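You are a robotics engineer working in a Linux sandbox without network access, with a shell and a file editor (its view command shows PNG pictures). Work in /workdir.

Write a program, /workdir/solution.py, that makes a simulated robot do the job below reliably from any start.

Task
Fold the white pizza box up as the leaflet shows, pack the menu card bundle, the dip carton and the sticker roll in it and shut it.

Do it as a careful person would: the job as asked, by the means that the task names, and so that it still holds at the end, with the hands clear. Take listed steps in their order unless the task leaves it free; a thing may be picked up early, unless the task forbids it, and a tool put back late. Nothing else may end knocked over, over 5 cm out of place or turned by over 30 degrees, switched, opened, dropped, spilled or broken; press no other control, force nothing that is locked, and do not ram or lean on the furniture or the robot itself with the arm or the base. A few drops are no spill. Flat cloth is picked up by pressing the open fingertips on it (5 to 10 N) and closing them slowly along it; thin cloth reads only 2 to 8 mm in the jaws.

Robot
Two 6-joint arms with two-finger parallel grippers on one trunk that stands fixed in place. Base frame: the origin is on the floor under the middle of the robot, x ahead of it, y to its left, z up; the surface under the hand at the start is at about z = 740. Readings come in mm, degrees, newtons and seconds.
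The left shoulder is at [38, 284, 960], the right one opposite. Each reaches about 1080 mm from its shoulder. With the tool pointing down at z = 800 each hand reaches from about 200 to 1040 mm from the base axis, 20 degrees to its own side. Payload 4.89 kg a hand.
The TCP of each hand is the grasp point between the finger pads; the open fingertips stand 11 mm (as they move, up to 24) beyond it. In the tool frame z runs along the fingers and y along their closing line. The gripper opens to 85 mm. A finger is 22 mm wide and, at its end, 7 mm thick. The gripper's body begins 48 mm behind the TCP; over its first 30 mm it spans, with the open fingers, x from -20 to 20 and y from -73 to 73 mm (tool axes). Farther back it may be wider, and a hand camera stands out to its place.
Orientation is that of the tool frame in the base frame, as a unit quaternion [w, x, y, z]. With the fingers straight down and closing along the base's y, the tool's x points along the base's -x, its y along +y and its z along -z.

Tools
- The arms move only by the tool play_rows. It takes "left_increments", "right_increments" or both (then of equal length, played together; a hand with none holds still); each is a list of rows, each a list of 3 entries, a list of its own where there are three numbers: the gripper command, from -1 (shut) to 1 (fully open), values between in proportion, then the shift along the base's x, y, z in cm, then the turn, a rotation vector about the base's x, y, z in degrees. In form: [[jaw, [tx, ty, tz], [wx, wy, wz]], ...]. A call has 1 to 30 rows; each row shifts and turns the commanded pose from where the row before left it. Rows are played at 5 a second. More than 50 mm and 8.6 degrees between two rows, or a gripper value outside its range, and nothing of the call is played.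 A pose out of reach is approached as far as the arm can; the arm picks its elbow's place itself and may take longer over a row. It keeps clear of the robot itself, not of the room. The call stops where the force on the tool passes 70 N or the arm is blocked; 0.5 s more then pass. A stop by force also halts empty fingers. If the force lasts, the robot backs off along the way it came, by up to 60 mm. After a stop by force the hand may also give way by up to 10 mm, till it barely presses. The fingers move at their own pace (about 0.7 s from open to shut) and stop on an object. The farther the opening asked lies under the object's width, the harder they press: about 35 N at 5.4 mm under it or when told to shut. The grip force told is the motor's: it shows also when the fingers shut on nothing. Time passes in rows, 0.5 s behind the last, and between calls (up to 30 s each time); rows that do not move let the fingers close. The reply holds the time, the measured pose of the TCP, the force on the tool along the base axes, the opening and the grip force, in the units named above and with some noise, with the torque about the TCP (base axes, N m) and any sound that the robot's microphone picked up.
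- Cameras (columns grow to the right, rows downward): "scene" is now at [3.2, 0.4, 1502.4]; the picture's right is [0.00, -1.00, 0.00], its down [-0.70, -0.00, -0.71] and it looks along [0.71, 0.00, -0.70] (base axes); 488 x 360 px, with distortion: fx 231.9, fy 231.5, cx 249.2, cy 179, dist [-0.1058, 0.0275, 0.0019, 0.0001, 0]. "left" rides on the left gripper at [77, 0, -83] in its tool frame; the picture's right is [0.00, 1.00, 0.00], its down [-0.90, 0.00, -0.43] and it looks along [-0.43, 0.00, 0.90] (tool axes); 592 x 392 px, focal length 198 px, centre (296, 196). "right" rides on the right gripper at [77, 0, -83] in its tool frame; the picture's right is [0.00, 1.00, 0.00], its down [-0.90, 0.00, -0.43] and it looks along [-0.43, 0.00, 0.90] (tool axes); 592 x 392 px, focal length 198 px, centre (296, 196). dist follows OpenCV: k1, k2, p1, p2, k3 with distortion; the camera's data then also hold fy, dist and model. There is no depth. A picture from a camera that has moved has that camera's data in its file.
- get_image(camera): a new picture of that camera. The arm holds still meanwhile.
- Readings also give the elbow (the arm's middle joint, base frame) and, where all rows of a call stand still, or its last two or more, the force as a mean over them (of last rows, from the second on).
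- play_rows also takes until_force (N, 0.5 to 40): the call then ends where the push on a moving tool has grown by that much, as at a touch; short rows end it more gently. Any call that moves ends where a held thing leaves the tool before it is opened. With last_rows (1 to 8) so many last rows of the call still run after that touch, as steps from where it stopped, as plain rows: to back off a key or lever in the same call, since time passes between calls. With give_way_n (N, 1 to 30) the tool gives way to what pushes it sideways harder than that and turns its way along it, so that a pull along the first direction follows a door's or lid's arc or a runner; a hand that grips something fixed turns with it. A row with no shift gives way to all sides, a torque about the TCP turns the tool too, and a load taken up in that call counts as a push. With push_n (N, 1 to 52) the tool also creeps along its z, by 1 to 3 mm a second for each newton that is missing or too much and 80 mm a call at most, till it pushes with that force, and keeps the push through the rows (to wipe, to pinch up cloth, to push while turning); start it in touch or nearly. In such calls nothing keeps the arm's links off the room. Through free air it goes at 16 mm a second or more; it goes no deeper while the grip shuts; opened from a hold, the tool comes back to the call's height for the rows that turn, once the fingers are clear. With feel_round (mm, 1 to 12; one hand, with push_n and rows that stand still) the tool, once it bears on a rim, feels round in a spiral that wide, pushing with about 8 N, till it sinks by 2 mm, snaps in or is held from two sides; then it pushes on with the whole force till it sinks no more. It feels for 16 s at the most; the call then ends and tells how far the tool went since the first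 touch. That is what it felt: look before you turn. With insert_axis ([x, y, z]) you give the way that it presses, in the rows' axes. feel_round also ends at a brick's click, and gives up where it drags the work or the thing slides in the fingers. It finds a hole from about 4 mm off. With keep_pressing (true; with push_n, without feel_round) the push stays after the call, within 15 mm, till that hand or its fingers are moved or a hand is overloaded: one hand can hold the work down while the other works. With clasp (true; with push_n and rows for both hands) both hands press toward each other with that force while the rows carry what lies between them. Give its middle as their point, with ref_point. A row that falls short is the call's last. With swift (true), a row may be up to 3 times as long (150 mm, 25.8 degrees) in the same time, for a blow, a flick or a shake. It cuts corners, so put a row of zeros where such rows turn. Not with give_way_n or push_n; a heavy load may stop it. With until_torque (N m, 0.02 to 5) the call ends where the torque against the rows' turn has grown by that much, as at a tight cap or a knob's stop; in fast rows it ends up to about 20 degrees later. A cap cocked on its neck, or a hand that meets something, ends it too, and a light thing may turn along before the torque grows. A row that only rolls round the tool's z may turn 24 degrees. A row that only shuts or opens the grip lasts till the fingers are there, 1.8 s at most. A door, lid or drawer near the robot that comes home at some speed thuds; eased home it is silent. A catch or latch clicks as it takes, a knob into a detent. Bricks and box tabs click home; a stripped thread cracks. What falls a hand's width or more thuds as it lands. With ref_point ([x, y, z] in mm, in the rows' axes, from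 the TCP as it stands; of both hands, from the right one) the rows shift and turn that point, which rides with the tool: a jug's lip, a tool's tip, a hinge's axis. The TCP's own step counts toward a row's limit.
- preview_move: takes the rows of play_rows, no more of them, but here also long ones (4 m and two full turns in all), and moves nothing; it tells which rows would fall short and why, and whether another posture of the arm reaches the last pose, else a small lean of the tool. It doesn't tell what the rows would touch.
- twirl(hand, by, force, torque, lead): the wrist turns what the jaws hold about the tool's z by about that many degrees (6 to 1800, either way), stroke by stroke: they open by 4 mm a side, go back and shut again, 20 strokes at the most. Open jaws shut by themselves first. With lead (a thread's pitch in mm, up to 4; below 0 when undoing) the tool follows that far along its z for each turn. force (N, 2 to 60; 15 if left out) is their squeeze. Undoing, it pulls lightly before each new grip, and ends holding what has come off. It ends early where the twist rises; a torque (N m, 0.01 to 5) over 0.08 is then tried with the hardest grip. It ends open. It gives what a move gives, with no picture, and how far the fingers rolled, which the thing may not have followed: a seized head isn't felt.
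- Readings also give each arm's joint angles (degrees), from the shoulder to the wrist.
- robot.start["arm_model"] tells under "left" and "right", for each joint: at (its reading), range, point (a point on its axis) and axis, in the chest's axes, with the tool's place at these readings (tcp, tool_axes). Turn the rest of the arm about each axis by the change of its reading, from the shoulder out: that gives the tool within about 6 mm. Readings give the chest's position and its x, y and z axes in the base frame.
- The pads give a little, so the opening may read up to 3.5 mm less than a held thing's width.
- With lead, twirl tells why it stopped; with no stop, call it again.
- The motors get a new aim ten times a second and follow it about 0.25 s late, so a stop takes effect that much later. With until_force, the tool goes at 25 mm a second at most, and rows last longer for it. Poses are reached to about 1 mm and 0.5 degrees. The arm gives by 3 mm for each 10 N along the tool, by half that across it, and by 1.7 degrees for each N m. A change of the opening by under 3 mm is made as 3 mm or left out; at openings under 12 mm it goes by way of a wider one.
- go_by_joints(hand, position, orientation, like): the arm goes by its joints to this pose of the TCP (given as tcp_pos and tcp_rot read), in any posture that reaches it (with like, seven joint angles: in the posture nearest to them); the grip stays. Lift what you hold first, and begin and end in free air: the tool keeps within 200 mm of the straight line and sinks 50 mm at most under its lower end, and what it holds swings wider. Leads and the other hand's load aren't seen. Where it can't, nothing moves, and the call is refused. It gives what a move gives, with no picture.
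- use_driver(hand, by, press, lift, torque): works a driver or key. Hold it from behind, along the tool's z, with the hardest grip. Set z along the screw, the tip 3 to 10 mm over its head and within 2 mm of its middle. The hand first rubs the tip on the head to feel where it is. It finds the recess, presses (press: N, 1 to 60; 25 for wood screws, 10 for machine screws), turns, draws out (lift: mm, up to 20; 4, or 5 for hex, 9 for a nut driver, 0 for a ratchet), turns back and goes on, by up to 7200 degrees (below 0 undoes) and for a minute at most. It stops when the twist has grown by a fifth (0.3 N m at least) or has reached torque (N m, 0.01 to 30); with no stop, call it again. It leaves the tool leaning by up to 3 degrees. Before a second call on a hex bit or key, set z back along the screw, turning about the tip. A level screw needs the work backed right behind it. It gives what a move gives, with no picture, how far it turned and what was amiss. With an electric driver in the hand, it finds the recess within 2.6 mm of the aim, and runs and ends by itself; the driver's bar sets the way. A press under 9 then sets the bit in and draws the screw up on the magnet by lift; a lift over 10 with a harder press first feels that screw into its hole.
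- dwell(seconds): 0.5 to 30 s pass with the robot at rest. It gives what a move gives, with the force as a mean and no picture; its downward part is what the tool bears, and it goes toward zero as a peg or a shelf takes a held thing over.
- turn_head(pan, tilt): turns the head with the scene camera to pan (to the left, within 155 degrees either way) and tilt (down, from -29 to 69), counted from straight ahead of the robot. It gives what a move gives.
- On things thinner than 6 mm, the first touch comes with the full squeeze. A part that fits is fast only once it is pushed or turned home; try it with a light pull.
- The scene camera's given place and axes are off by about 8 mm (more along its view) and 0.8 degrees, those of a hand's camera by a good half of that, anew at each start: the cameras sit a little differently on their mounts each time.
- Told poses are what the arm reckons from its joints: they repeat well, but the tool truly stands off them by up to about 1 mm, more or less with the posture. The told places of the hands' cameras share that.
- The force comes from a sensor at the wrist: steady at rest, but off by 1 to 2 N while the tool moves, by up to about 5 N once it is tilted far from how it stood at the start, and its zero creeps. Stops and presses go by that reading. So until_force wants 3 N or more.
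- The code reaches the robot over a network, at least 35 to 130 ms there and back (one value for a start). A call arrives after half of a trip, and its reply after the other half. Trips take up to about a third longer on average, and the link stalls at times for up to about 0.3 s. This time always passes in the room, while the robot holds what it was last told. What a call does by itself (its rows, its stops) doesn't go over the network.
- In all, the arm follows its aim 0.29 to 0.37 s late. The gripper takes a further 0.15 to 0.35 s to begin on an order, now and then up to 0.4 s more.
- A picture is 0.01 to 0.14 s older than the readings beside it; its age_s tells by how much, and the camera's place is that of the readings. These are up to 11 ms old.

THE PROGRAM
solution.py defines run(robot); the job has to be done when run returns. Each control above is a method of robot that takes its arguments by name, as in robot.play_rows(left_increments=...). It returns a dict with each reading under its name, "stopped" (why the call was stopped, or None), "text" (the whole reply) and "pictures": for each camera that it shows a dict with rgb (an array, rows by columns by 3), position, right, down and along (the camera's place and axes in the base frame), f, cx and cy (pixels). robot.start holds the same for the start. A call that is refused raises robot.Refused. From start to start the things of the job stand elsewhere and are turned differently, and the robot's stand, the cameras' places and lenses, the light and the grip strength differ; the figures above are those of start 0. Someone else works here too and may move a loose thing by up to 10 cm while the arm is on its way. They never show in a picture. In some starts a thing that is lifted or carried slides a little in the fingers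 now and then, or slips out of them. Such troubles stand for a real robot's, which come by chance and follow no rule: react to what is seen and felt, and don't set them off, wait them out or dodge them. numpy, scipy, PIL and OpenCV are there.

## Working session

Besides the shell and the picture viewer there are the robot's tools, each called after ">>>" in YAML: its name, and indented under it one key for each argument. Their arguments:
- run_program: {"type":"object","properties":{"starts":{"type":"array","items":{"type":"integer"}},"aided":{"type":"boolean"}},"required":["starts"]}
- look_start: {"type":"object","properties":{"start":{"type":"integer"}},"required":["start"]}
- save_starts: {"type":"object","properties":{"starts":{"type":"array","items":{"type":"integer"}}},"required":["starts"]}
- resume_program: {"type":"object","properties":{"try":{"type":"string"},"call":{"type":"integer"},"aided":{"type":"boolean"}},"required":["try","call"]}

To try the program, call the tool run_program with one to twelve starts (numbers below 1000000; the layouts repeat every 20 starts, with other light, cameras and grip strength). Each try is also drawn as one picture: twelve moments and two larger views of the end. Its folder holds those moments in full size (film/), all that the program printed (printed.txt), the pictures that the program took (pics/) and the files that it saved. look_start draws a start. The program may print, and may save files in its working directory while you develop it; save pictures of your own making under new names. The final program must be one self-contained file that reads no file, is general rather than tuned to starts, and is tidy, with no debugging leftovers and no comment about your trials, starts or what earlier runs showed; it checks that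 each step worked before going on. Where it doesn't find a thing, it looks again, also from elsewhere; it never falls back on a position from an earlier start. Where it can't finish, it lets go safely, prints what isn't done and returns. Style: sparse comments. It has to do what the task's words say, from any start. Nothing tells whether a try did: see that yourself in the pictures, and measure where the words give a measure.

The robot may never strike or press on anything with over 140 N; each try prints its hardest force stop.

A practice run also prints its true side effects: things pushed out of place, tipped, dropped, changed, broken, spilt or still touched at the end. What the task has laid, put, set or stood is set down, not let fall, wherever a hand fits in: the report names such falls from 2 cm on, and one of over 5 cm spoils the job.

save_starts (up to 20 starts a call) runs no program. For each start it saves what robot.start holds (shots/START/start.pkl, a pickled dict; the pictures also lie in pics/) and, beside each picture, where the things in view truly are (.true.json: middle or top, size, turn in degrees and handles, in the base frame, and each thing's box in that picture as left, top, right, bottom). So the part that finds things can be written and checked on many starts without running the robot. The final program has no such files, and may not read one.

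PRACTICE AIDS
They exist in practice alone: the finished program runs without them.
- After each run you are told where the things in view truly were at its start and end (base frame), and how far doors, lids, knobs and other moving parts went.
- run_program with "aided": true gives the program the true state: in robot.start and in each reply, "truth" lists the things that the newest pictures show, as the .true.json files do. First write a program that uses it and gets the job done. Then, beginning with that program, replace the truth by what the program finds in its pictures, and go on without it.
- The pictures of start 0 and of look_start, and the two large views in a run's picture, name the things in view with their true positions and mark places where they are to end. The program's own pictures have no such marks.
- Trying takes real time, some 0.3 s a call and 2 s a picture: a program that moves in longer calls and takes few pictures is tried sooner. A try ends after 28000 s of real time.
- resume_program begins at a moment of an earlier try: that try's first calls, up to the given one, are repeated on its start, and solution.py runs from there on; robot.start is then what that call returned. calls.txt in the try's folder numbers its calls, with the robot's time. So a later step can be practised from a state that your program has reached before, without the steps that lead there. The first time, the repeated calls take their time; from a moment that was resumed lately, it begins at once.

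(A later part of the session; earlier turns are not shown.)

```bash
cd /workdir && dev/sum 7
```

```text
== 057_start10 The box is folded, packed and shut.
   blank [618. -11.9 352.3] edge 456.0 target [608. 30. 360.] room [140, 32, 56] 56 | t84 ns87(87) nfe-17(-17) nbe-17(-17) | t132 fs86(86) ffe-13(-14) fbe-14(-14) | t212 nfe87(87) nbe85(86) ffe88(84) fbe82(85) ns83(83) fs83(84) | clickclick | t309 fw89(90) ns89(89) fs89(89) | t359 nw117(100) | t407 fw102(102) | t457 flap52(55) | t498 bw19(18) lid-5(-2) flap50(53) | t627 bw86(88) lid90(92) flap70(88)
== 057_start12 The box is folded, packed and shut.
   blank [601.7 -22.3 347.8] edge 456.0 target [621.7 -80. 360. ] room [28, 64, 87] 56 | t84 ns87(88) nfe-20(-20) nbe-20(-20) | t133 fs87(87) ffe-17(-17) fbe-17(-17) | t212 nfe89(87) nbe83(86) ffe90(85) fbe83(86) ns84(84) fs84(84) | clickclick | t303 fw89(90) ns89(90) fs89(90) | t352 nw101(102) | t402 fw102(102) | t452 flap53(56) | t494 bw19(18) lid-4(-3) flap52(54) |  find#39 menu 1 1.27 [506. 356. 2.] [0.5 | 
   TROUBLE a finger has come down on something
   | 
   MOVED menu [506. 356. 2.] [534. 294. 0.] level 0 [1.5 0. 0. ]
   | t633 bw86(88) lid90(92) flap70(88)
== 057_start13 Not done: the box does not lie where it can be folded.
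   blank [727.3 90.7 320.6] edge 504.0 target [672.3 -30. 360. ] room [59, 39, 16] 51 | 
    >> 22.9 ['left hand out of reach, approached as far as the arm can: row 7 (row 7: joint 3 at its end (1 is at the shoulder); short by 37.0 mm and 6.0
   | 
   TROUBLE the blank is not under the hands
   | 
    >> 35.3 ['left hand out of reach, approached as far as the arm can: row 4 (row 4: joint 3 at its end (1 is at the shoulder); short by 32.0 mm and 2.0
   | 
   TROUBLE something is in the hand's way
   | 
    >> 44.6 ['left hand out of reach, approached as far as the arm can: row 3 (row 3: joint 3 at its end (1 is at the shoulder); short by 34.0 mm and 2.0
   | 
   TROUBLE something is in the hand's way
   | 
    >> 53.0 ['left hand out of reach, approached as far as the arm can: row 3 (row 3: joint 3 at its end (1 is at the shoulder); short by 34.0 mm and 3.0
   | 
   TROUBLE something is in the hand's way
   | 
    >> 61.3 ['left hand out of reach, approached as far as the arm can: row 3 (row 3: joint 3 at its end (1 is at the shoulder); short by 34.0 mm and 3.0
   | 
   TROUBLE something is in the hand's way
   | 
    >> 69.3 ['left hand out of reach, approached as far as the arm can: row 3 (row 3: joint 3 at its end (1 is at the shoulder); short by 34.0 mm and 3.0
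   | 
   TROUBLE something is in the hand's way
   | 
    >> 77.2 ['left hand out of reach, approached as far as the arm can: row 3 (row 3: joint 3 at its end (1 is at the shoulder); short by 34.0 mm and 3.0
   | 
   TROUBLE something is in the hand's way
   | 
    >> 85.0 ['left hand out of reach, approached as far as the arm can: row 3 (row 3: joint 3 at its end (1 is at the shoulder); short by 34.0 mm and 3.0
   | 
   TROUBLE something is in the hand's way
   | 
    >> 93.0 ['left hand out of reach, approached as far as the arm can: row 3 (row 3: joint 3 at its end (1 is at the shoulder); short by 34.0 mm and 3.0
   | 
   TROUBLE something is in the hand's way
   | 
    >> 101.0 ['left hand out of reach, approached as far as the arm can: row 3 (row 3: joint 3 at its end (1 is at the shoulder); short by 34.0 mm and 3.
   | 
   TROUBLE something is in the hand's way
   | 
    >> 108.9 ['left hand out of reach, approached as far as the arm can: row 3 (row 3: joint 3 at its end (1 is at the shoulder); short by 34.0 mm and 3.
   | 
   TROUBLE something is in the hand's way
   | 
    >> 117.0 ['left hand out of reach, approached as far as the arm can: row 3 (row 3: joint 3 at its end (1 is at the shoulder); short by 34.0 mm and 3.
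   | 
   TROUBLE something is in the hand's way
   | 
    >> 125.3 ['left hand out of reach, approached as far as the arm can: row 3 (row 3: joint 3 at its end (1 is at the shoulder); short by 34.0 mm and 3.
   | 
   UNFINISHED the box does not lie where it can be folded
   | 
    >> 126.6 ['left hand out of reach, approached as far as the arm can: row 1 (row 1: joint 3 at its end (1 is at the shoulder); short by 24.0 mm and 0.
  
== 057_start14 The box is folded, packed and shut.
   blank [ 694.6 -135.5 345.5] edge 504.0 target [669.6 -80. 360. ] room [33, 43, 59] 64 | t84 ns87(88) nfe-20(-20) nbe-19(-20) | t131 fs87(87) ffe-16(-17) fbe-16(-17) | t213 nfe93(89) nbe85(88) ffe90(83) fbe82(86) ns86(86) fs84(85) | 
   TROUBLE the panel slid off the finger
   | t246 fw1(0) ns86(86) fs84(85) | clickclick | t330 fw90(90) ns89(90) fs89(90) | t379 nw101(101) | t426 fw102(102) | t475 flap54(55) | t516 bw18(18) lid-2(-3) flap54(55) | t650 bw86(88) lid90(91) flap70(88)
== 057_start15 The box is folded, packed and shut.
   blank [655.8 -18.8 26.9] edge 504.0 target [675.8 -70. 0. ] room [56, 57, 80] 103 | t99 ns88(88) nfe-20(-20) nbe-20(-20) | t147 fs87(88) ffe-18(-19) fbe-19(-19) | t226 nfe90(90) nbe85(87) ffe87(83) fbe83(84) ns82(83) fs84(85) | clickclick | t318 fw89(90) ns89(90) fs89(90) | t368 nw101(100) | t418 fw101(101) | t469 flap53(54) | t511 bw18(18) lid-3(-2) flap52(54) | 
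    >> 533.4 ['heard: thud']
   | 
   TROUBLE stopped in row 14 (left hand): the held thing left the tool; the commanded pose is now the measured one
   | t539 bw18(18) lid-2(-2) | 
   MOVED menu [651. 434. 78.] [658. 319. 60.] level 0 [ 0.5 0. -0.5]
   | 
   MOVED menu [658. 319. 60.] [652. 308. 61.] level 0 [ -6. -11. 0.]
   | 
   MOVED menu [652. 308. 61.] [658. 319. 62.] level 0 [-0.5 0. 1. ]
   | t678 bw87(88) lid89(91) flap69(88)
== 057_start17 Not done: stopped in row 2 (right hand): the force on the tool passed its limit at 111 N (the readin
   blank [755.3 -0.3 32. ] edge 504.0 target [700.3 -70. 0. ] room [100, 0, 0] 48 | 
    >> 45.3 ['right hand out of reach, approached as far as the arm can: row 2 (row 2: joint 3 at its end (1 is at the shoulder); short by 37.0 mm and 0.
   | 
    >> 46.5 ['right hand out of reach, approached as far as the arm can: row 1 (row 1: joint 3 at its end (1 is at the shoulder); short by 34.0 mm and 0.
   | 
    >> 48.8 ['right hand out of reach, approached as far as the arm can: row 6 (row 6: the arm would meet the other arm; short by 5.0 mm and 0.0 degrees)
   | 
    >> 51.1 ['left hand out of reach, approached as far as the arm can: row 4 (row 4: the arm would meet the other arm; short by 7.0 mm and 1.0 degrees)'
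   | 
   STOP 51.1 stopped in row 5 (right hand): the force on the tool passed its limit at 89 N (the readings are from after the
   | 
   TROUBLE stopped in row 5 (right hand): the force on the tool passed its limit at 89 N (the readings are from after the stop) (hand on the other arm); 
   | 
   STOP 54.7 stopped in row 2 (right hand): the force on the tool passed its limit at 111 N (the readings are from after th
   | 
   TROUBLE stopped in row 2 (right hand): the force on the tool passed its limit at 111 N (the readings are from after the stop) (hand on the other arm);
  
== 057_start19 The box is folded, packed and shut.
   blank [691.6 14.9 1.1] edge 560.0 target [696.6 -70. -0. ] room [72, 0, 64] 168 | t105 ns86(87) nfe-15(-16) nbe-15(-16) | t152 fs86(86) ffe-13(-13) fbe-14(-13) | t230 nfe87(86) nbe84(85) ffe88(85) fbe84(85) ns82(83) fs83(84) | clickclick | t319 fw90(90) ns89(89) fs89(89) | t367 nw100(100) | t414 fw100(101) | t464 flap53(56) | t505 bw19(19) lid-3(-3) flap52(53) | 
   TROUBLE the menu card bundle is not in the jaws
   | 
   MOVED menu [716. 448. -2.] [782. 501. 178.] level 0 [ 0. -1. -1.]
   | t650 bw85(88) lid90(91) flap70(88)
```

```bash
cd /workdir && wc -l src/*.py && cat src/a_base.py src/b_model.py
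```

```text
  183 src/a_base.py
  127 src/b_model.py
  250 src/c_eyes.py
  324 src/d_fold.py
  278 src/e_pack.py
 1162 total
"""Fold a pizza box from its flat blank, pack three things in it and shut it.

Box frame: origin under the middle of the box's floor, y toward the lid, x away
from the robot, z up. Lengths are in mm, angles in degrees, forces in newtons.
"""
import re
from contextlib import suppress

import cv2
import numpy as np
from scipy.optimize import least_squares
from scipy.spatial.transform import Rotation

HANDS = ("left", "right")
X, Y, Z = UPRIGHT = np.eye(3)
ZERO = np.zeros(3)
DOWN = np.diag([-1.0, 1.0, -1.0])
ARM_AXIS = {"left": np.array([60.0, 420.0]), "right": np.array([60.0, -420.0])}
TABLE = 740.0
TRIES = 4


class Trouble(Exception):
    """A move went wrong; the step can be tried again."""


class Unfinished(Exception):
    """The job cannot go on."""


def other(hand):
    return HANDS[1 - HANDS.index(hand)]


def vec(*values):
    return np.array(values, float)


def sind(angle):
    return np.sin(np.radians(angle))


def cosd(angle):
    return np.cos(np.radians(angle))


def heading(direction):
    return np.degrees(np.arctan2(direction[1], direction[0]))


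def wrap(angle, period=360):
    return (angle + period / 2) % period - period / 2


def rot(axis, angle=1.0):
    return cv2.Rodrigues(np.radians(np.asarray(axis, float) * angle))[0]


def rotvec(matrix):
    return Rotation.from_matrix(matrix).as_rotvec(degrees=True)


def lean(toward_x, toward_y):
    return rot(vec(-toward_y, toward_x, 0))


def finger_length(opening):
    """How far the fingertips stand beyond the TCP."""
    return float(np.interp(opening, [0, 21, 43, 64, 85], [24.5, 24.6, 22.8, 18.6, 11.5]))


class Rig:
    """Both arms. A goal is (TCP position, rotation, opening)."""

    def __init__(self, robot):
        self.robot = robot
        self.reading = robot.start
        self.aim = {h: (*self.pose(h), min(85.0, robot.start[h + "_width"])) for h in HANDS}
        self.clicks = 0

    def call(self, control, **arguments):
        reply = getattr(self.robot, control)(**arguments)
        if "left_tcp_pos" in reply:
            self.reading = reply
        for sounds in re.findall(r"heard:(.*)", reply["text"]):
            self.clicks += sounds.count("click")
        return reply

    def pose(self, hand):
        w, *xyz = self.reading[hand + "_tcp_rot"]
        return vec(*self.reading[hand + "_tcp_pos"]), Rotation.from_quat([*xyz, w]).as_matrix()

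    def tip(self, hand):
        p, R = self.pose(hand)
        return p + R[:, 2] * finger_length(self.aim[hand][2])

    def force(self, hand):
        return vec(*self.reading[hand + "_force"])

    def shifted(self, hand, shift=ZERO, opening=None):
        p, R, w = self.aim[hand]
        return p + shift, R, w if opening is None else opening

    def wait(self, seconds):
        self.call("dwell", seconds=seconds)

    def _cut(self, hand, path, step):
        (p0, R0, _), goals = self.aim[hand], []
        for p, R, w in path:
            turn = rotvec(R @ R0.T)
            n = int(np.ceil(max(1, np.linalg.norm(p - p0) / step, np.linalg.norm(turn) / 8.4)))
            goals += [(p0 + (p - p0) * k / n, rot(turn, k / n) @ R0, w) for k in range(1, n + 1)]
            p0, R0 = p, R
        return goals

    def _rows(self, hand, goals):
        rows = []
        for goal in goals:
            (p0, R0, _), (p, R, w) = self.aim[hand], goal
            rows.append([w / 42.5 - 1, ((p - p0) / 10).tolist(), rotvec(R @ R0.T).tolist()])
            self.aim[hand] = goal
        return rows

    def move(self, paths, step=45, carrying=False, **options):
        """Play a list of goals for each hand; True if a touch ended the move."""
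        todo = {h: self._cut(h, path, step) for h, path in paths.items()}
        n = max(map(len, todo.values()))
        todo = {h: goals + goals[-1:] * (n - len(goals)) for h, goals in todo.items()}
        for first in range(0, n, 30):
            rows = {h + "_increments": self._rows(h, goals[first:first + 30]) for h, goals in todo.items()}
            stopped = self.call("play_rows", **rows, **options)["stopped"]
            if not stopped:
                continue
            self.reckon(todo)
            if "held thing" in stopped and not carrying:
                row = first + int(re.search(r"row (\d+)", stopped).group(1))
                return self.move({h: goals[max(row - 2, 0):] for h, goals in todo.items()}, step, **options)
            if "until_force" in options and "held thing" not in stopped:
                return True
            raise Trouble(stopped)
        return False

    def reckon(self, hands):
        """A stop or a press leaves the aim off the true pose, so take that anew."""
        for h in hands:
            self.aim[h] = (*self.pose(h), self.aim[h][2])

    def lift(self, hands, height):
        self.move({h: [self.shifted(h, height * Z)] for h in hands})
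        self.reckon(hands)

    def grip(self, hand, opening):
        self.move({hand: [self.shifted(hand, opening=opening)] * 5})

    def holding(self, hand):
        return self.reading[hand + "_width"] > self.aim[hand][2] + 1.2 and self.reading[hand + "_finger_force"] > 2

    def let_go(self):
        self.reckon(HANDS)
        for hand in filter(self.holding, HANDS):
            self.grip(hand, min(self.reading[hand + "_width"] + 30, 85))
        self.lift(HANDS, 70)

    def travel(self, goals, height, careful=0, **options):
        """Up to that height of the TCP, across and down, by feel from the careful height on."""
        paths = {}
        for hand, (p, R, w) in goals.items():
            p0, R0, w0 = self.aim[hand]
            roll0, roll = heading(-R0[:, 0]), heading(-R[:, 0])
            tilt0, tilt = rotvec(R0 @ DOWN @ rot(Z, -roll0)), rotvec(R @ DOWN @ rot(Z, -roll))
            start, end = vec(*p0[:2], max(height, p0[2])), vec(*p[:2], max(height, p[2]))
            n = int(np.ceil(max(1, np.linalg.norm(end - start) / 45,
                                (abs(roll - roll0) + np.linalg.norm(tilt - tilt0)) / 8.4)))
            across = [(start + (end - start) * k,
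                       rot(tilt0 + (tilt - tilt0) * k) @ rot(Z, roll0 + (roll - roll0) * k) @ DOWN, w)
                      for k in np.arange(1, n + 1) / n]
            paths[hand] = [(start, R0, w0)] * int(start[2] > p0[2]) + across + [(vec(*p[:2], max(careful, p[2])), R, w)]
        self.move(paths, **options)
        low = {hand: [goal] for hand, goal in goals.items() if goal[0][2] < careful}
        if low and self.move(low, until_force=10, **options):
            raise Trouble("something is in the hand's way")


CARD = 3.0
SIDES = (("near", -1), ("far", 1))
BACK_HINGE = vec(0, 91.5, 1.5)
WALLS = ("near side", "far side")
CHAIN = ("front wall", "wall top", "inner wall")
LID = ("back wall", "lid", "flap")


def make_panels():
    """Each panel's parent and flat outline; an outline begins and ends at the panel's hinge."""
    def across(*half):
        return list(half) + [(-x, y) for x, y in half[::-1]]

    panels = {
        "floor": (None, across((86.5, -91.5), (86.5, 91.5))),
        "front wall": ("floor", across((86.5, -91.5), (86.5, -144.5))),
        "wall top": ("front wall", across((83.5, -144.5), (83.5, -151.5))),
        "inner wall": ("wall top", across((83.5, -151.5), (82, -203.3))),
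        "back wall": ("floor", across((86.5, 91.5), (86.5, 144.5))),
        "lid": ("back wall", across((82, 144.5), (82, 317.7))),
        "flap": ("lid", across((77, 317.7), (66, 361.9))),
    }
    for word, s in SIDES:
        def mirror(*points, end=1):
            return [(s * x, end * y) for x, y in points]

        panels[f"{word} side"] = ("floor", mirror((86.5, -88.2), (140, -88.2), (140, 88.2), (86.5, 88.2)))
        for which, end in (("front", -1), ("back", 1)):
            panels[f"{word} {which} ear"] = (f"{word} side", mirror(
                (88.5, 88.2), (88.5, 148.3), (126, 148.3), (138, 133), (138, 88.2), end=end))
        panels[f"{word} wing"] = ("lid", mirror(
            (82, 149), (94, 154), (106, 165), (117, 180), (127, 201), (127, 294), (82, 310.5)))
    return {name: (parent, np.array([(x, y, CARD / 2) for x, y in outline])) for name, (parent, outline) in panels.items()}


def make_rim():
    """Points along every panel's outline: panel number, flat place and direction."""
    points = []
    for number, (_, outline) in enumerate(PANELS.values()):
        for a, b in zip(outline, np.roll(outline, -1, axis=0)):
            length = np.linalg.norm(b - a)
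            count = int(length / 7)
            points += [(number, a + (b - a) * (k + 1) / (count + 1), (b - a) / length) for k in range(count)]
    return tuple(map(np.array, zip(*points)))


PANELS = make_panels()
RIM = make_rim()


class Box:
    """Where the box lies and how far each crease is folded."""

    def __init__(self, x, y, yaw, table=TABLE):
        self.angles = dict.fromkeys(PANELS, 0.0)
        self.framed = self.known_frames = None
        self.sign = 1 if cosd(yaw) > 0 else -1
        self.put(x, y, yaw, table)

    def put(self, x, y, yaw, table=None):
        self.origin = vec(x, y, self.origin[2] if table is None else table)
        self.yaw = yaw
        self.axes = rot(Z, yaw) @ np.diag([self.sign, 1, 1])

    def pose(self):
        return vec(*self.origin[:2], self.yaw)

    def world(self, points):
        return self.origin + points @ self.axes.T

    def local(self, points):
        return (points - self.origin) @ self.axes

    def frames(self):
        """Rotations and shifts that take the flat panels to their folded places."""
        if self.framed != self.angles:
            frames = {"floor": (UPRIGHT, ZERO)}
            for name, (parent, outline) in list(PANELS.items())[1:]:
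                hinge, side = outline[-1] - outline[0], outline[1] - outline[0]
                turn = self.angles[name] * np.sign(hinge[0] * side[1] - hinge[1] * side[0])
                R, (R0, t0) = rot(hinge / np.linalg.norm(hinge), turn), frames[parent]
                frames[name] = (R0 @ R, t0 + R0 @ (outline[0] - R @ outline[0]))
            self.framed, self.known_frames = dict(self.angles), tuple(map(np.array, zip(*frames.values())))
        return self.known_frames

    def folded(self, panels, flat):
        """Where flat points of a named panel, or of numbered ones, now are in the base frame."""
        R, t = (part[list(PANELS).index(panels) if isinstance(panels, str) else panels] for part in self.frames())
        return self.world((R @ flat[..., None])[..., 0] + t)

    def solids(self):
        return [self.folded(name, np.vstack([outline - Z, outline + Z])) for name, (_, outline) in PANELS.items()]

    def support(self, place):
        """Height of the table, or of the floor, back wall or open lid at that place."""
        x, y, _ = self.local(vec(*place[:2], 0))
        _, along, up = self.local(np.array([self.folded(name, PANELS[name][1][0]) for name in ("front wall", *LID)])).T
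        return self.origin[2] + (np.interp(y, along, up + CARD / 2, 0, 0) if abs(x) < 86 else 0)

    def height(self):
        return np.vstack(self.solids())[:, 2].max() - self.origin[2]


class Thing:
    """A thing to pack. The jaws close across its width, which is its own y."""

    def __init__(self, name, size, hues, saturation, slot, symmetry):
        self.name, self.size, self.hues, self.saturation = name, vec(*size), hues, saturation
        self.slot, self.symmetry = vec(*slot, CARD), symmetry
        self.pose, self.level, self.fallen = None, TABLE, False

    def solid(self, grow=0):
        if self.symmetry < 90:
            turns = np.arange(0, 360, 22.5)
            corners = np.column_stack([cosd(turns), sind(turns)])
        else:
            corners = vec((1, 1), (1, -1), (-1, -1), (-1, 1))
        points = np.array([(*corner * (self.size[:2] / 2 + grow), z) for z in (0, self.size[2]) for corner in corners])
        return points @ rot(Z, self.pose[2]).T + (*self.pose[:2], self.level)


def make_things():
    return [Thing("menu card bundle", (90, 54, 18), (335, 18), 0.25, (0, 52), 180),
            Thing("dip carton", (50, 50, 24), (85, 172), 0.18, (-38, -24), 90),
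            Thing("sticker roll", (52, 52, 22), (33, 80), 0.33, (38, -24), 15)]
```

```bash
cd /workdir && cat src/e_pack.py
```

```text
def cells(points):
    index = np.int32(np.round((points[..., :2] - GRID[0, 0, :2]) / CELL))
    return np.clip(index, 0, np.array(GRID.shape[:2]) - 1)


def area(shapes):
    """Mask on the table's grid of what lies under these convex shapes."""
    mask = np.zeros(GRID.shape[:2], np.uint8)
    for shape in shapes:
        cv2.fillConvexPoly(mask, cv2.convexHull(cells(shape)[:, ::-1].copy()), 1)
    return mask > 0


def distances(mask):
    return CELL * cv2.distanceTransform(np.uint8(~mask), cv2.DIST_L2, 5)


def least(values, points):
    return values[tuple(cells(points).T)].min()


class Packer:
    """Finds the blank and the things, makes room for the folding, and packs."""

    OVERVIEWS = ((600, 300), (790, 430), (520, 170), (600, 540))
    # What the blank and the fingers take up of the table during the folding.
    ZONE = np.array([(side * x, y, 0) for side in (-1, 1) for x, y in (
        (60, -233), (88, -207), (145, -152), (170, 20), (157, 250), (130, 298), (70, 365), (30, 393))], float)

    def __init__(self, rig):
        self.rig, self.eyes, self.things = rig, Eyes(rig), make_things()
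        self.box = self.folder = self.edge = self.fixed = self.target = None

    def overview(self, x, y, height=360, middle=0, roll=0, tilt=0):
        self.rig.travel({hand: (vec(x, middle + side * y, TABLE + height), lean(0, side * tilt) @ rot(Z, side * roll) @ DOWN, 0)
                         for hand, side in zip(HANDS, (1, -1))}, TABLE + height)
        return self.eyes.views(HANDS)

    def survey(self):
        """Find the blank, and by it how the cameras sit on their mounts; then chart the table."""
        eyes = self.eyes
        for place in self.OVERVIEWS:
            views = self.overview(*place)
            if not eyes.find_blank(views):
                continue
            x, y, _ = eyes.box.world(vec(0, 80, 0))
            for height, roll in ((220, 75), (220, -75), (300, 0)):
                views += self.overview(min(x, 740), 170, height, np.clip(y, -150, 150), roll, 10)
            if eyes.polish(views, reaches=(14, 10, 6, 3, 3), calibrate=True) > 0.8:
                break
        else:
            raise Unfinished("the box's blank is not found")
        self.box, self.folder = eyes.box, Folder(self.rig, eyes, self.make_room)
        views += self.overview(*self.OVERVIEWS[1])
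        free = cv2.morphologyEx(np.uint8(chart(views, [view.table for view in views]) > 0.5), cv2.MORPH_OPEN, np.ones((3, 3)))
        _, labels, stats, _ = cv2.connectedComponentsWithStats(free)
        tops = np.isin(labels, np.flatnonzero(stats[:, 4] > 600)) & (free > 0)
        self.edge = np.percentile(GRID[tops.argmax(axis=0), 0, 0][tops.any(axis=0) & (abs(GRID[0, :, 1]) < 500)], 25)
        eyes.table_edge = self.edge
        for thing in self.things:
            if not eyes.find(thing, views):
                self.search(thing)
        loose = distances(area(self.box.solids() + [thing.solid() for thing in self.things])) < 26
        taken = (chart(views, [view.clear for view in views]) > 0.5) & (free == 0) & ~loose & (GRID[..., 0] > self.edge + 20)
        self.fixed = distances(cv2.morphologyEx(np.uint8(taken), cv2.MORPH_OPEN, np.ones((4, 4))) > 0)

    def search(self, thing):
        if not any(self.eyes.find(thing, self.overview(*place)) for place in self.OVERVIEWS):
            raise Unfinished(f"the {thing.name} is not found")

    def needed(self, target):
        """What the blank covers on its way to the target, and the folding there."""
        now, outline = self.box.pose(), np.vstack([outline for _, outline in PANELS.values()])
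        way = [Box(*now + k * (target - now)).world(outline * (0.98, 0.98, 1)) for k in (0.25, 0.5, 0.75)]
        return distances(area(way + [Box(*target).world(self.ZONE)]))

    def stretch(self, pose):
        """How far the front hand has to reach for the far back ear."""
        return np.linalg.norm(Box(*pose).world(vec(132, 131, 0))[:2] - ARM_AXIS[self.folder.front_hand])

    def working_place(self):
        """A pose of the blank, square to the robot and in reach of both hands, with the most room."""
        x0, y0, yaw = self.box.pose()
        nearest, sign = self.edge + 110, self.box.sign
        targets = [vec(x, y, yaw - wrap(yaw, 180)) for y in range(-170, 171, 10)
                   for x in np.unique(np.clip(x0 + np.arange(-55, 60, 15), nearest, max(nearest, 715)))]

        def merit(target):
            gaps = self.needed(target)
            room = min(least(gaps, thing.solid()) for thing in self.things)
            return (3 * min(self.fixed[gaps == 0].min(), 50) + (20 + 0.3 * min(room, 30)) * (room > 12)
                    - 8 * (target[0] < self.edge + 158) - 4 * max(0, self.stretch(target) - 912)
                    - 0.02 * abs(target[1] + 70 * sign) - 0.03 * abs(target[0] - min(self.edge + 165, 690)))

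        return max(targets, key=merit)

    def set_aside(self, thing, gaps):
        radius = np.linalg.norm(thing.size[:2]) / 2
        others = distances(area(self.box.solids() + [t.solid() for t in self.things if t is not thing]))
        room = np.minimum(np.minimum(gaps + 10, others), self.fixed - 20)
        spots = GRID[(room > radius + 35) & (GRID[..., 0] > self.edge + radius + 30) & (GRID[..., 0] < 860) & (abs(GRID[..., 1]) < 600)]
        if not len(spots):
            raise Unfinished(f"the {thing.name} lies in the way")
        self.bring(thing, spots[np.linalg.norm(spots[:, :2] - thing.pose[:2], axis=1).argmin()])

    def drag(self, target):
        """Slide the blank under one fingertip of each hand."""
        rig, box, folder = self.rig, self.box, self.folder
        now, spots = box.pose(), {}
        for hand, y, tilt in ((folder.front_hand, -35, -12), (folder.lid_hand, 260, 15)):
            spots[hand] = (vec(np.clip(1.3 * (self.edge + 50 - box.world(y * Y)[0]), 0, 58), y, CARD), lean(0, tilt))

        def goal(hand, share, up):
            box.put(*now + share * (target - now))
            place = folder.at(spots[hand][0] + up * Z, spots[hand][1])
            box.put(*now)
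            return place

        press = dict(push_n=10, insert_axis=[0, 0, -1])
        folder.travel({h: goal(h, 0, 12) for h in HANDS})
        rig.move({h: [goal(h, 0, -8)] for h in HANDS}, until_force=3)
        rig.move({h: [rig.shifted(h)] * 4 for h in HANDS}, **press)
        rig.reckon(HANDS)
        sunk = {h: rig.pose(h)[0][2] - goal(h, 0, 0)[0][2] for h in HANDS}
        if max(map(abs, sunk.values())) > 9:
            raise Trouble("the blank is not under the hands")
        count = int(max(np.hypot(*(target - now)[:2]) / 12, abs(target - now)[2] / 2.5)) + 3
        rig.move({h: [goal(h, share, sunk[h]) for share in np.linspace(0, 1.08, count)[1:]] for h in HANDS}, **press)
        rig.reckon(HANDS)
        rig.lift(HANDS, 35)
        box.put(*target)

    def make_room(self, exactly=False):
        """Keep the box where both hands can fold it, with nothing in their way."""
        box, loose = self.box, [thing for thing in self.things if not self.packed(thing)]
        for _ in range(3 * TRIES):
            for thing in loose:
                self.eyes.find(thing, self.eyes.latest, 130)
            off = self.target - box.pose()
            placed = max(np.hypot(*off[:2]) / 10, abs(off[2]) / 2.5) < (1 if exactly else 3) or box.angles["back wall"] > 8
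            gaps = self.needed(box.pose() if placed else self.target)
            in_the_way = [thing for thing in loose if least(gaps, thing.solid()) <= (4 if placed else 12)]
            if in_the_way:
                self.set_aside(in_the_way[0], gaps)
            elif placed:
                return
            else:
                exactly = True
                try:
                    self.drag(self.target)
                except Trouble:
                    self.rig.let_go()
                self.folder.inspect()
        raise Unfinished("the box does not lie where it can be folded")

    def arrange(self):
        self.target = self.working_place()
        self.folder.inspect()
        self.make_room(exactly=True)

    def obstacles(self, thing):
        return np.vstack([self.box.folded(*RIM[:2])] + [t.solid() for t in self.things if t is not thing])

    def grasp(self, thing, hand):
        """The best TCP position and rotation to take the thing by its width, and their merit."""
        width, obstacles = thing.size[1], self.obstacles(thing)
        parts = np.array([(x, side * y, z) for side in (-1, 1) for x in (-10, 10)
                          for y, z in ((width / 2 + 18, 10), (width / 2 + 24, -10), (70, -45))]
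                         + [(x, y, -85) for x in (-54, 60, 97) for y in (-20, 20)])
        options = []
        for roll in [thing.pose[2] + k * thing.symmetry for k in range(-36, 37) if abs(thing.pose[2] + k * thing.symmetry) < 112]:
            for tilt in (0, 8, 16, 24):
                R = rot(Z, roll) @ lean(-tilt, 0) @ DOWN
                p = vec(*thing.pose[:2], thing.level + thing.size[2] - 15 + 11 * sind(tilt)) - finger_length(width) * R[:, 2]
                body = p + parts @ R.T
                room = min(np.linalg.norm(body[:, None] - obstacles, axis=2).min(), least(self.fixed, body), 22)
                reach = np.linalg.norm((p - 265 * R[:, 2])[:2] - ARM_AXIS[hand])
                options.append((room - 0.03 * abs(roll) - 0.2 * tilt - max(0, reach - 885), len(options), p, R, roll))
        return max(options)[2:]

    def take(self, thing, hand):
        """Close in on the thing, look again from just above it and grip it; returns the hand's roll."""
        rig, width = self.rig, thing.size[1]
        for _ in range(TRIES):
            p, R, _ = self.grasp(thing, hand)
            before = thing.pose
            self.folder.travel({hand: (p + 70 * Z, R, 85)}, self.box.height() + 60)
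            if not self.eyes.find(thing, self.eyes.views([hand]), 130):
                raise Trouble(f"the {thing.name} is gone")
            if np.hypot(*(thing.pose - before)[:2]) < 12:
                break
        p, R, roll = self.grasp(thing, hand)
        rig.move({hand: [(p + 70 * Z, R, width + 24), (p + 45 * Z, R, width + 24)]}, step=20)
        if rig.move({hand: [(p, R, width + 24)]}, step=3, until_force=3.5):
            if not thing.fallen:
                raise Trouble("a finger has come down on something")
            rig.lift([hand], 3)
        rig.grip(hand, width - 3)
        if not rig.holding(hand) or rig.reading[hand + "_width"] > width + 7:
            raise Trouble(f"the {thing.name} is not in the jaws")
        thing.level += rig.aim[hand][0][2] - p[2]
        return roll

    def carry(self, thing, hand, spot, turn):
        """Bear the held thing to above the spot, just clear of whatever lies on its way."""
        rig = self.rig
        (p, R, w), start, obstacles = rig.aim[hand], vec(*thing.pose[:2], thing.level), self.obstacles(thing)
        shares = np.linspace(0, 1, int(max(np.linalg.norm(spot - start) / 20, abs(turn) / 8)) + 2)
        way = start + shares[:, None] * (spot - start)
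        for point in way:
            near = np.linalg.norm(obstacles[:, :2] - point[:2], axis=1) < np.linalg.norm(thing.size[:2]) / 2 + 36
            point[2] = obstacles[near, 2].max(initial=point[2]) + 14
        goals = [(point + rot(Z, share * turn) @ (p - start), rot(Z, share * turn) @ R, w) for point, share in zip(way, shares)]
        thing.fallen = True
        rig.move({hand: goals}, step=25, carrying=True)
        thing.pose, thing.level = vec(*spot[:2], thing.pose[2] + turn), spot[2]
        self.set_down(hand, way[-1, 2] - spot[2])
        thing.fallen = False

    def set_down(self, hand, height):
        """Lower what the hand holds by about that much, till it bears, and open."""
        rig = self.rig
        if not rig.move({hand: [rig.shifted(hand, (7 - height) * Z)]}, carrying=True, until_force=4):
            rig.move({hand: [rig.shifted(hand, -22 * Z)]}, step=2, carrying=True, until_force=3)
        if not rig.holding(hand):
            raise Trouble("the thing has slipped out")
        rig.grip(hand, rig.reading[hand + "_width"] + 8)

    def bring(self, thing, spot, yaw=None):
        """One try at moving the thing; it is looked for afterward, wherever it has got to."""
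        rig, eyes, folder = self.rig, self.eyes, self.folder
        hand = min(HANDS, key=lambda h: np.linalg.norm(thing.pose[:2] - ARM_AXIS[h]))
        idle, side = other(hand), 1 if hand == folder.lid_hand else -1
        beside = side * min(side * self.box.local(vec(*place[:2], 0))[1] for place in (thing.pose, spot))
        try:
            folder.travel({idle: folder.viewpoint(idle, beside - 110 * side)}, self.box.height() + 70)
            roll = self.take(thing, hand)
            self.carry(thing, hand, spot, 0 if yaw is None else wrap(yaw, 180) - roll)
        except Trouble:
            rig.reckon([hand])
            if rig.holding(hand):
                self.set_down(hand, max(rig.tip(hand)[2] - TABLE - 15, 7))
            rig.grip(hand, max(rig.aim[hand][2], thing.size[1] + 16))
        rig.lift([hand], 75)
        folder.inspect(LID[:2] * int(thing.fallen))
        if not (eyes.find(thing, eyes.latest, 130) or eyes.find(thing, eyes.latest)):
            self.search(thing)

    def packed(self, thing):
        """Inside, and clear of where the wings and the flap come down."""
        x, y, _ = self.box.local(thing.solid()).T
        return abs(x).max() < 71 and y.min() > -68 and y.max() < 86

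    def pack(self):
        for tries_left in range(3 * TRIES, -1, -1):
            seen = [thing for thing in self.things if self.eyes.find(thing, self.eyes.latest, 130)]
            fallen = [thing for thing in self.things if thing.fallen and tries_left]
            todo = fallen + [thing for thing in self.things if thing not in seen or not self.packed(thing)]
            if not todo:
                return
            self.bring(todo[0], self.box.world(todo[0].slot), self.box.yaw)
        raise Unfinished("not all three things are in the box")


def run(robot):
    rig = Rig(robot)
    packer = Packer(rig)
    try:
        packer.survey()
        packer.arrange()
        folder = packer.folder
        for step in (folder.sides, folder.ears, folder.front, folder.wings_and_flap, folder.back_wall, packer.pack, folder.shut):
            step()
        print("The box is folded, packed and shut.")
    except (Unfinished, Trouble, robot.Refused) as reason:
        print(f"Not done: {reason}.")
        with suppress(Trouble, robot.Refused):
            rig.let_go()
```

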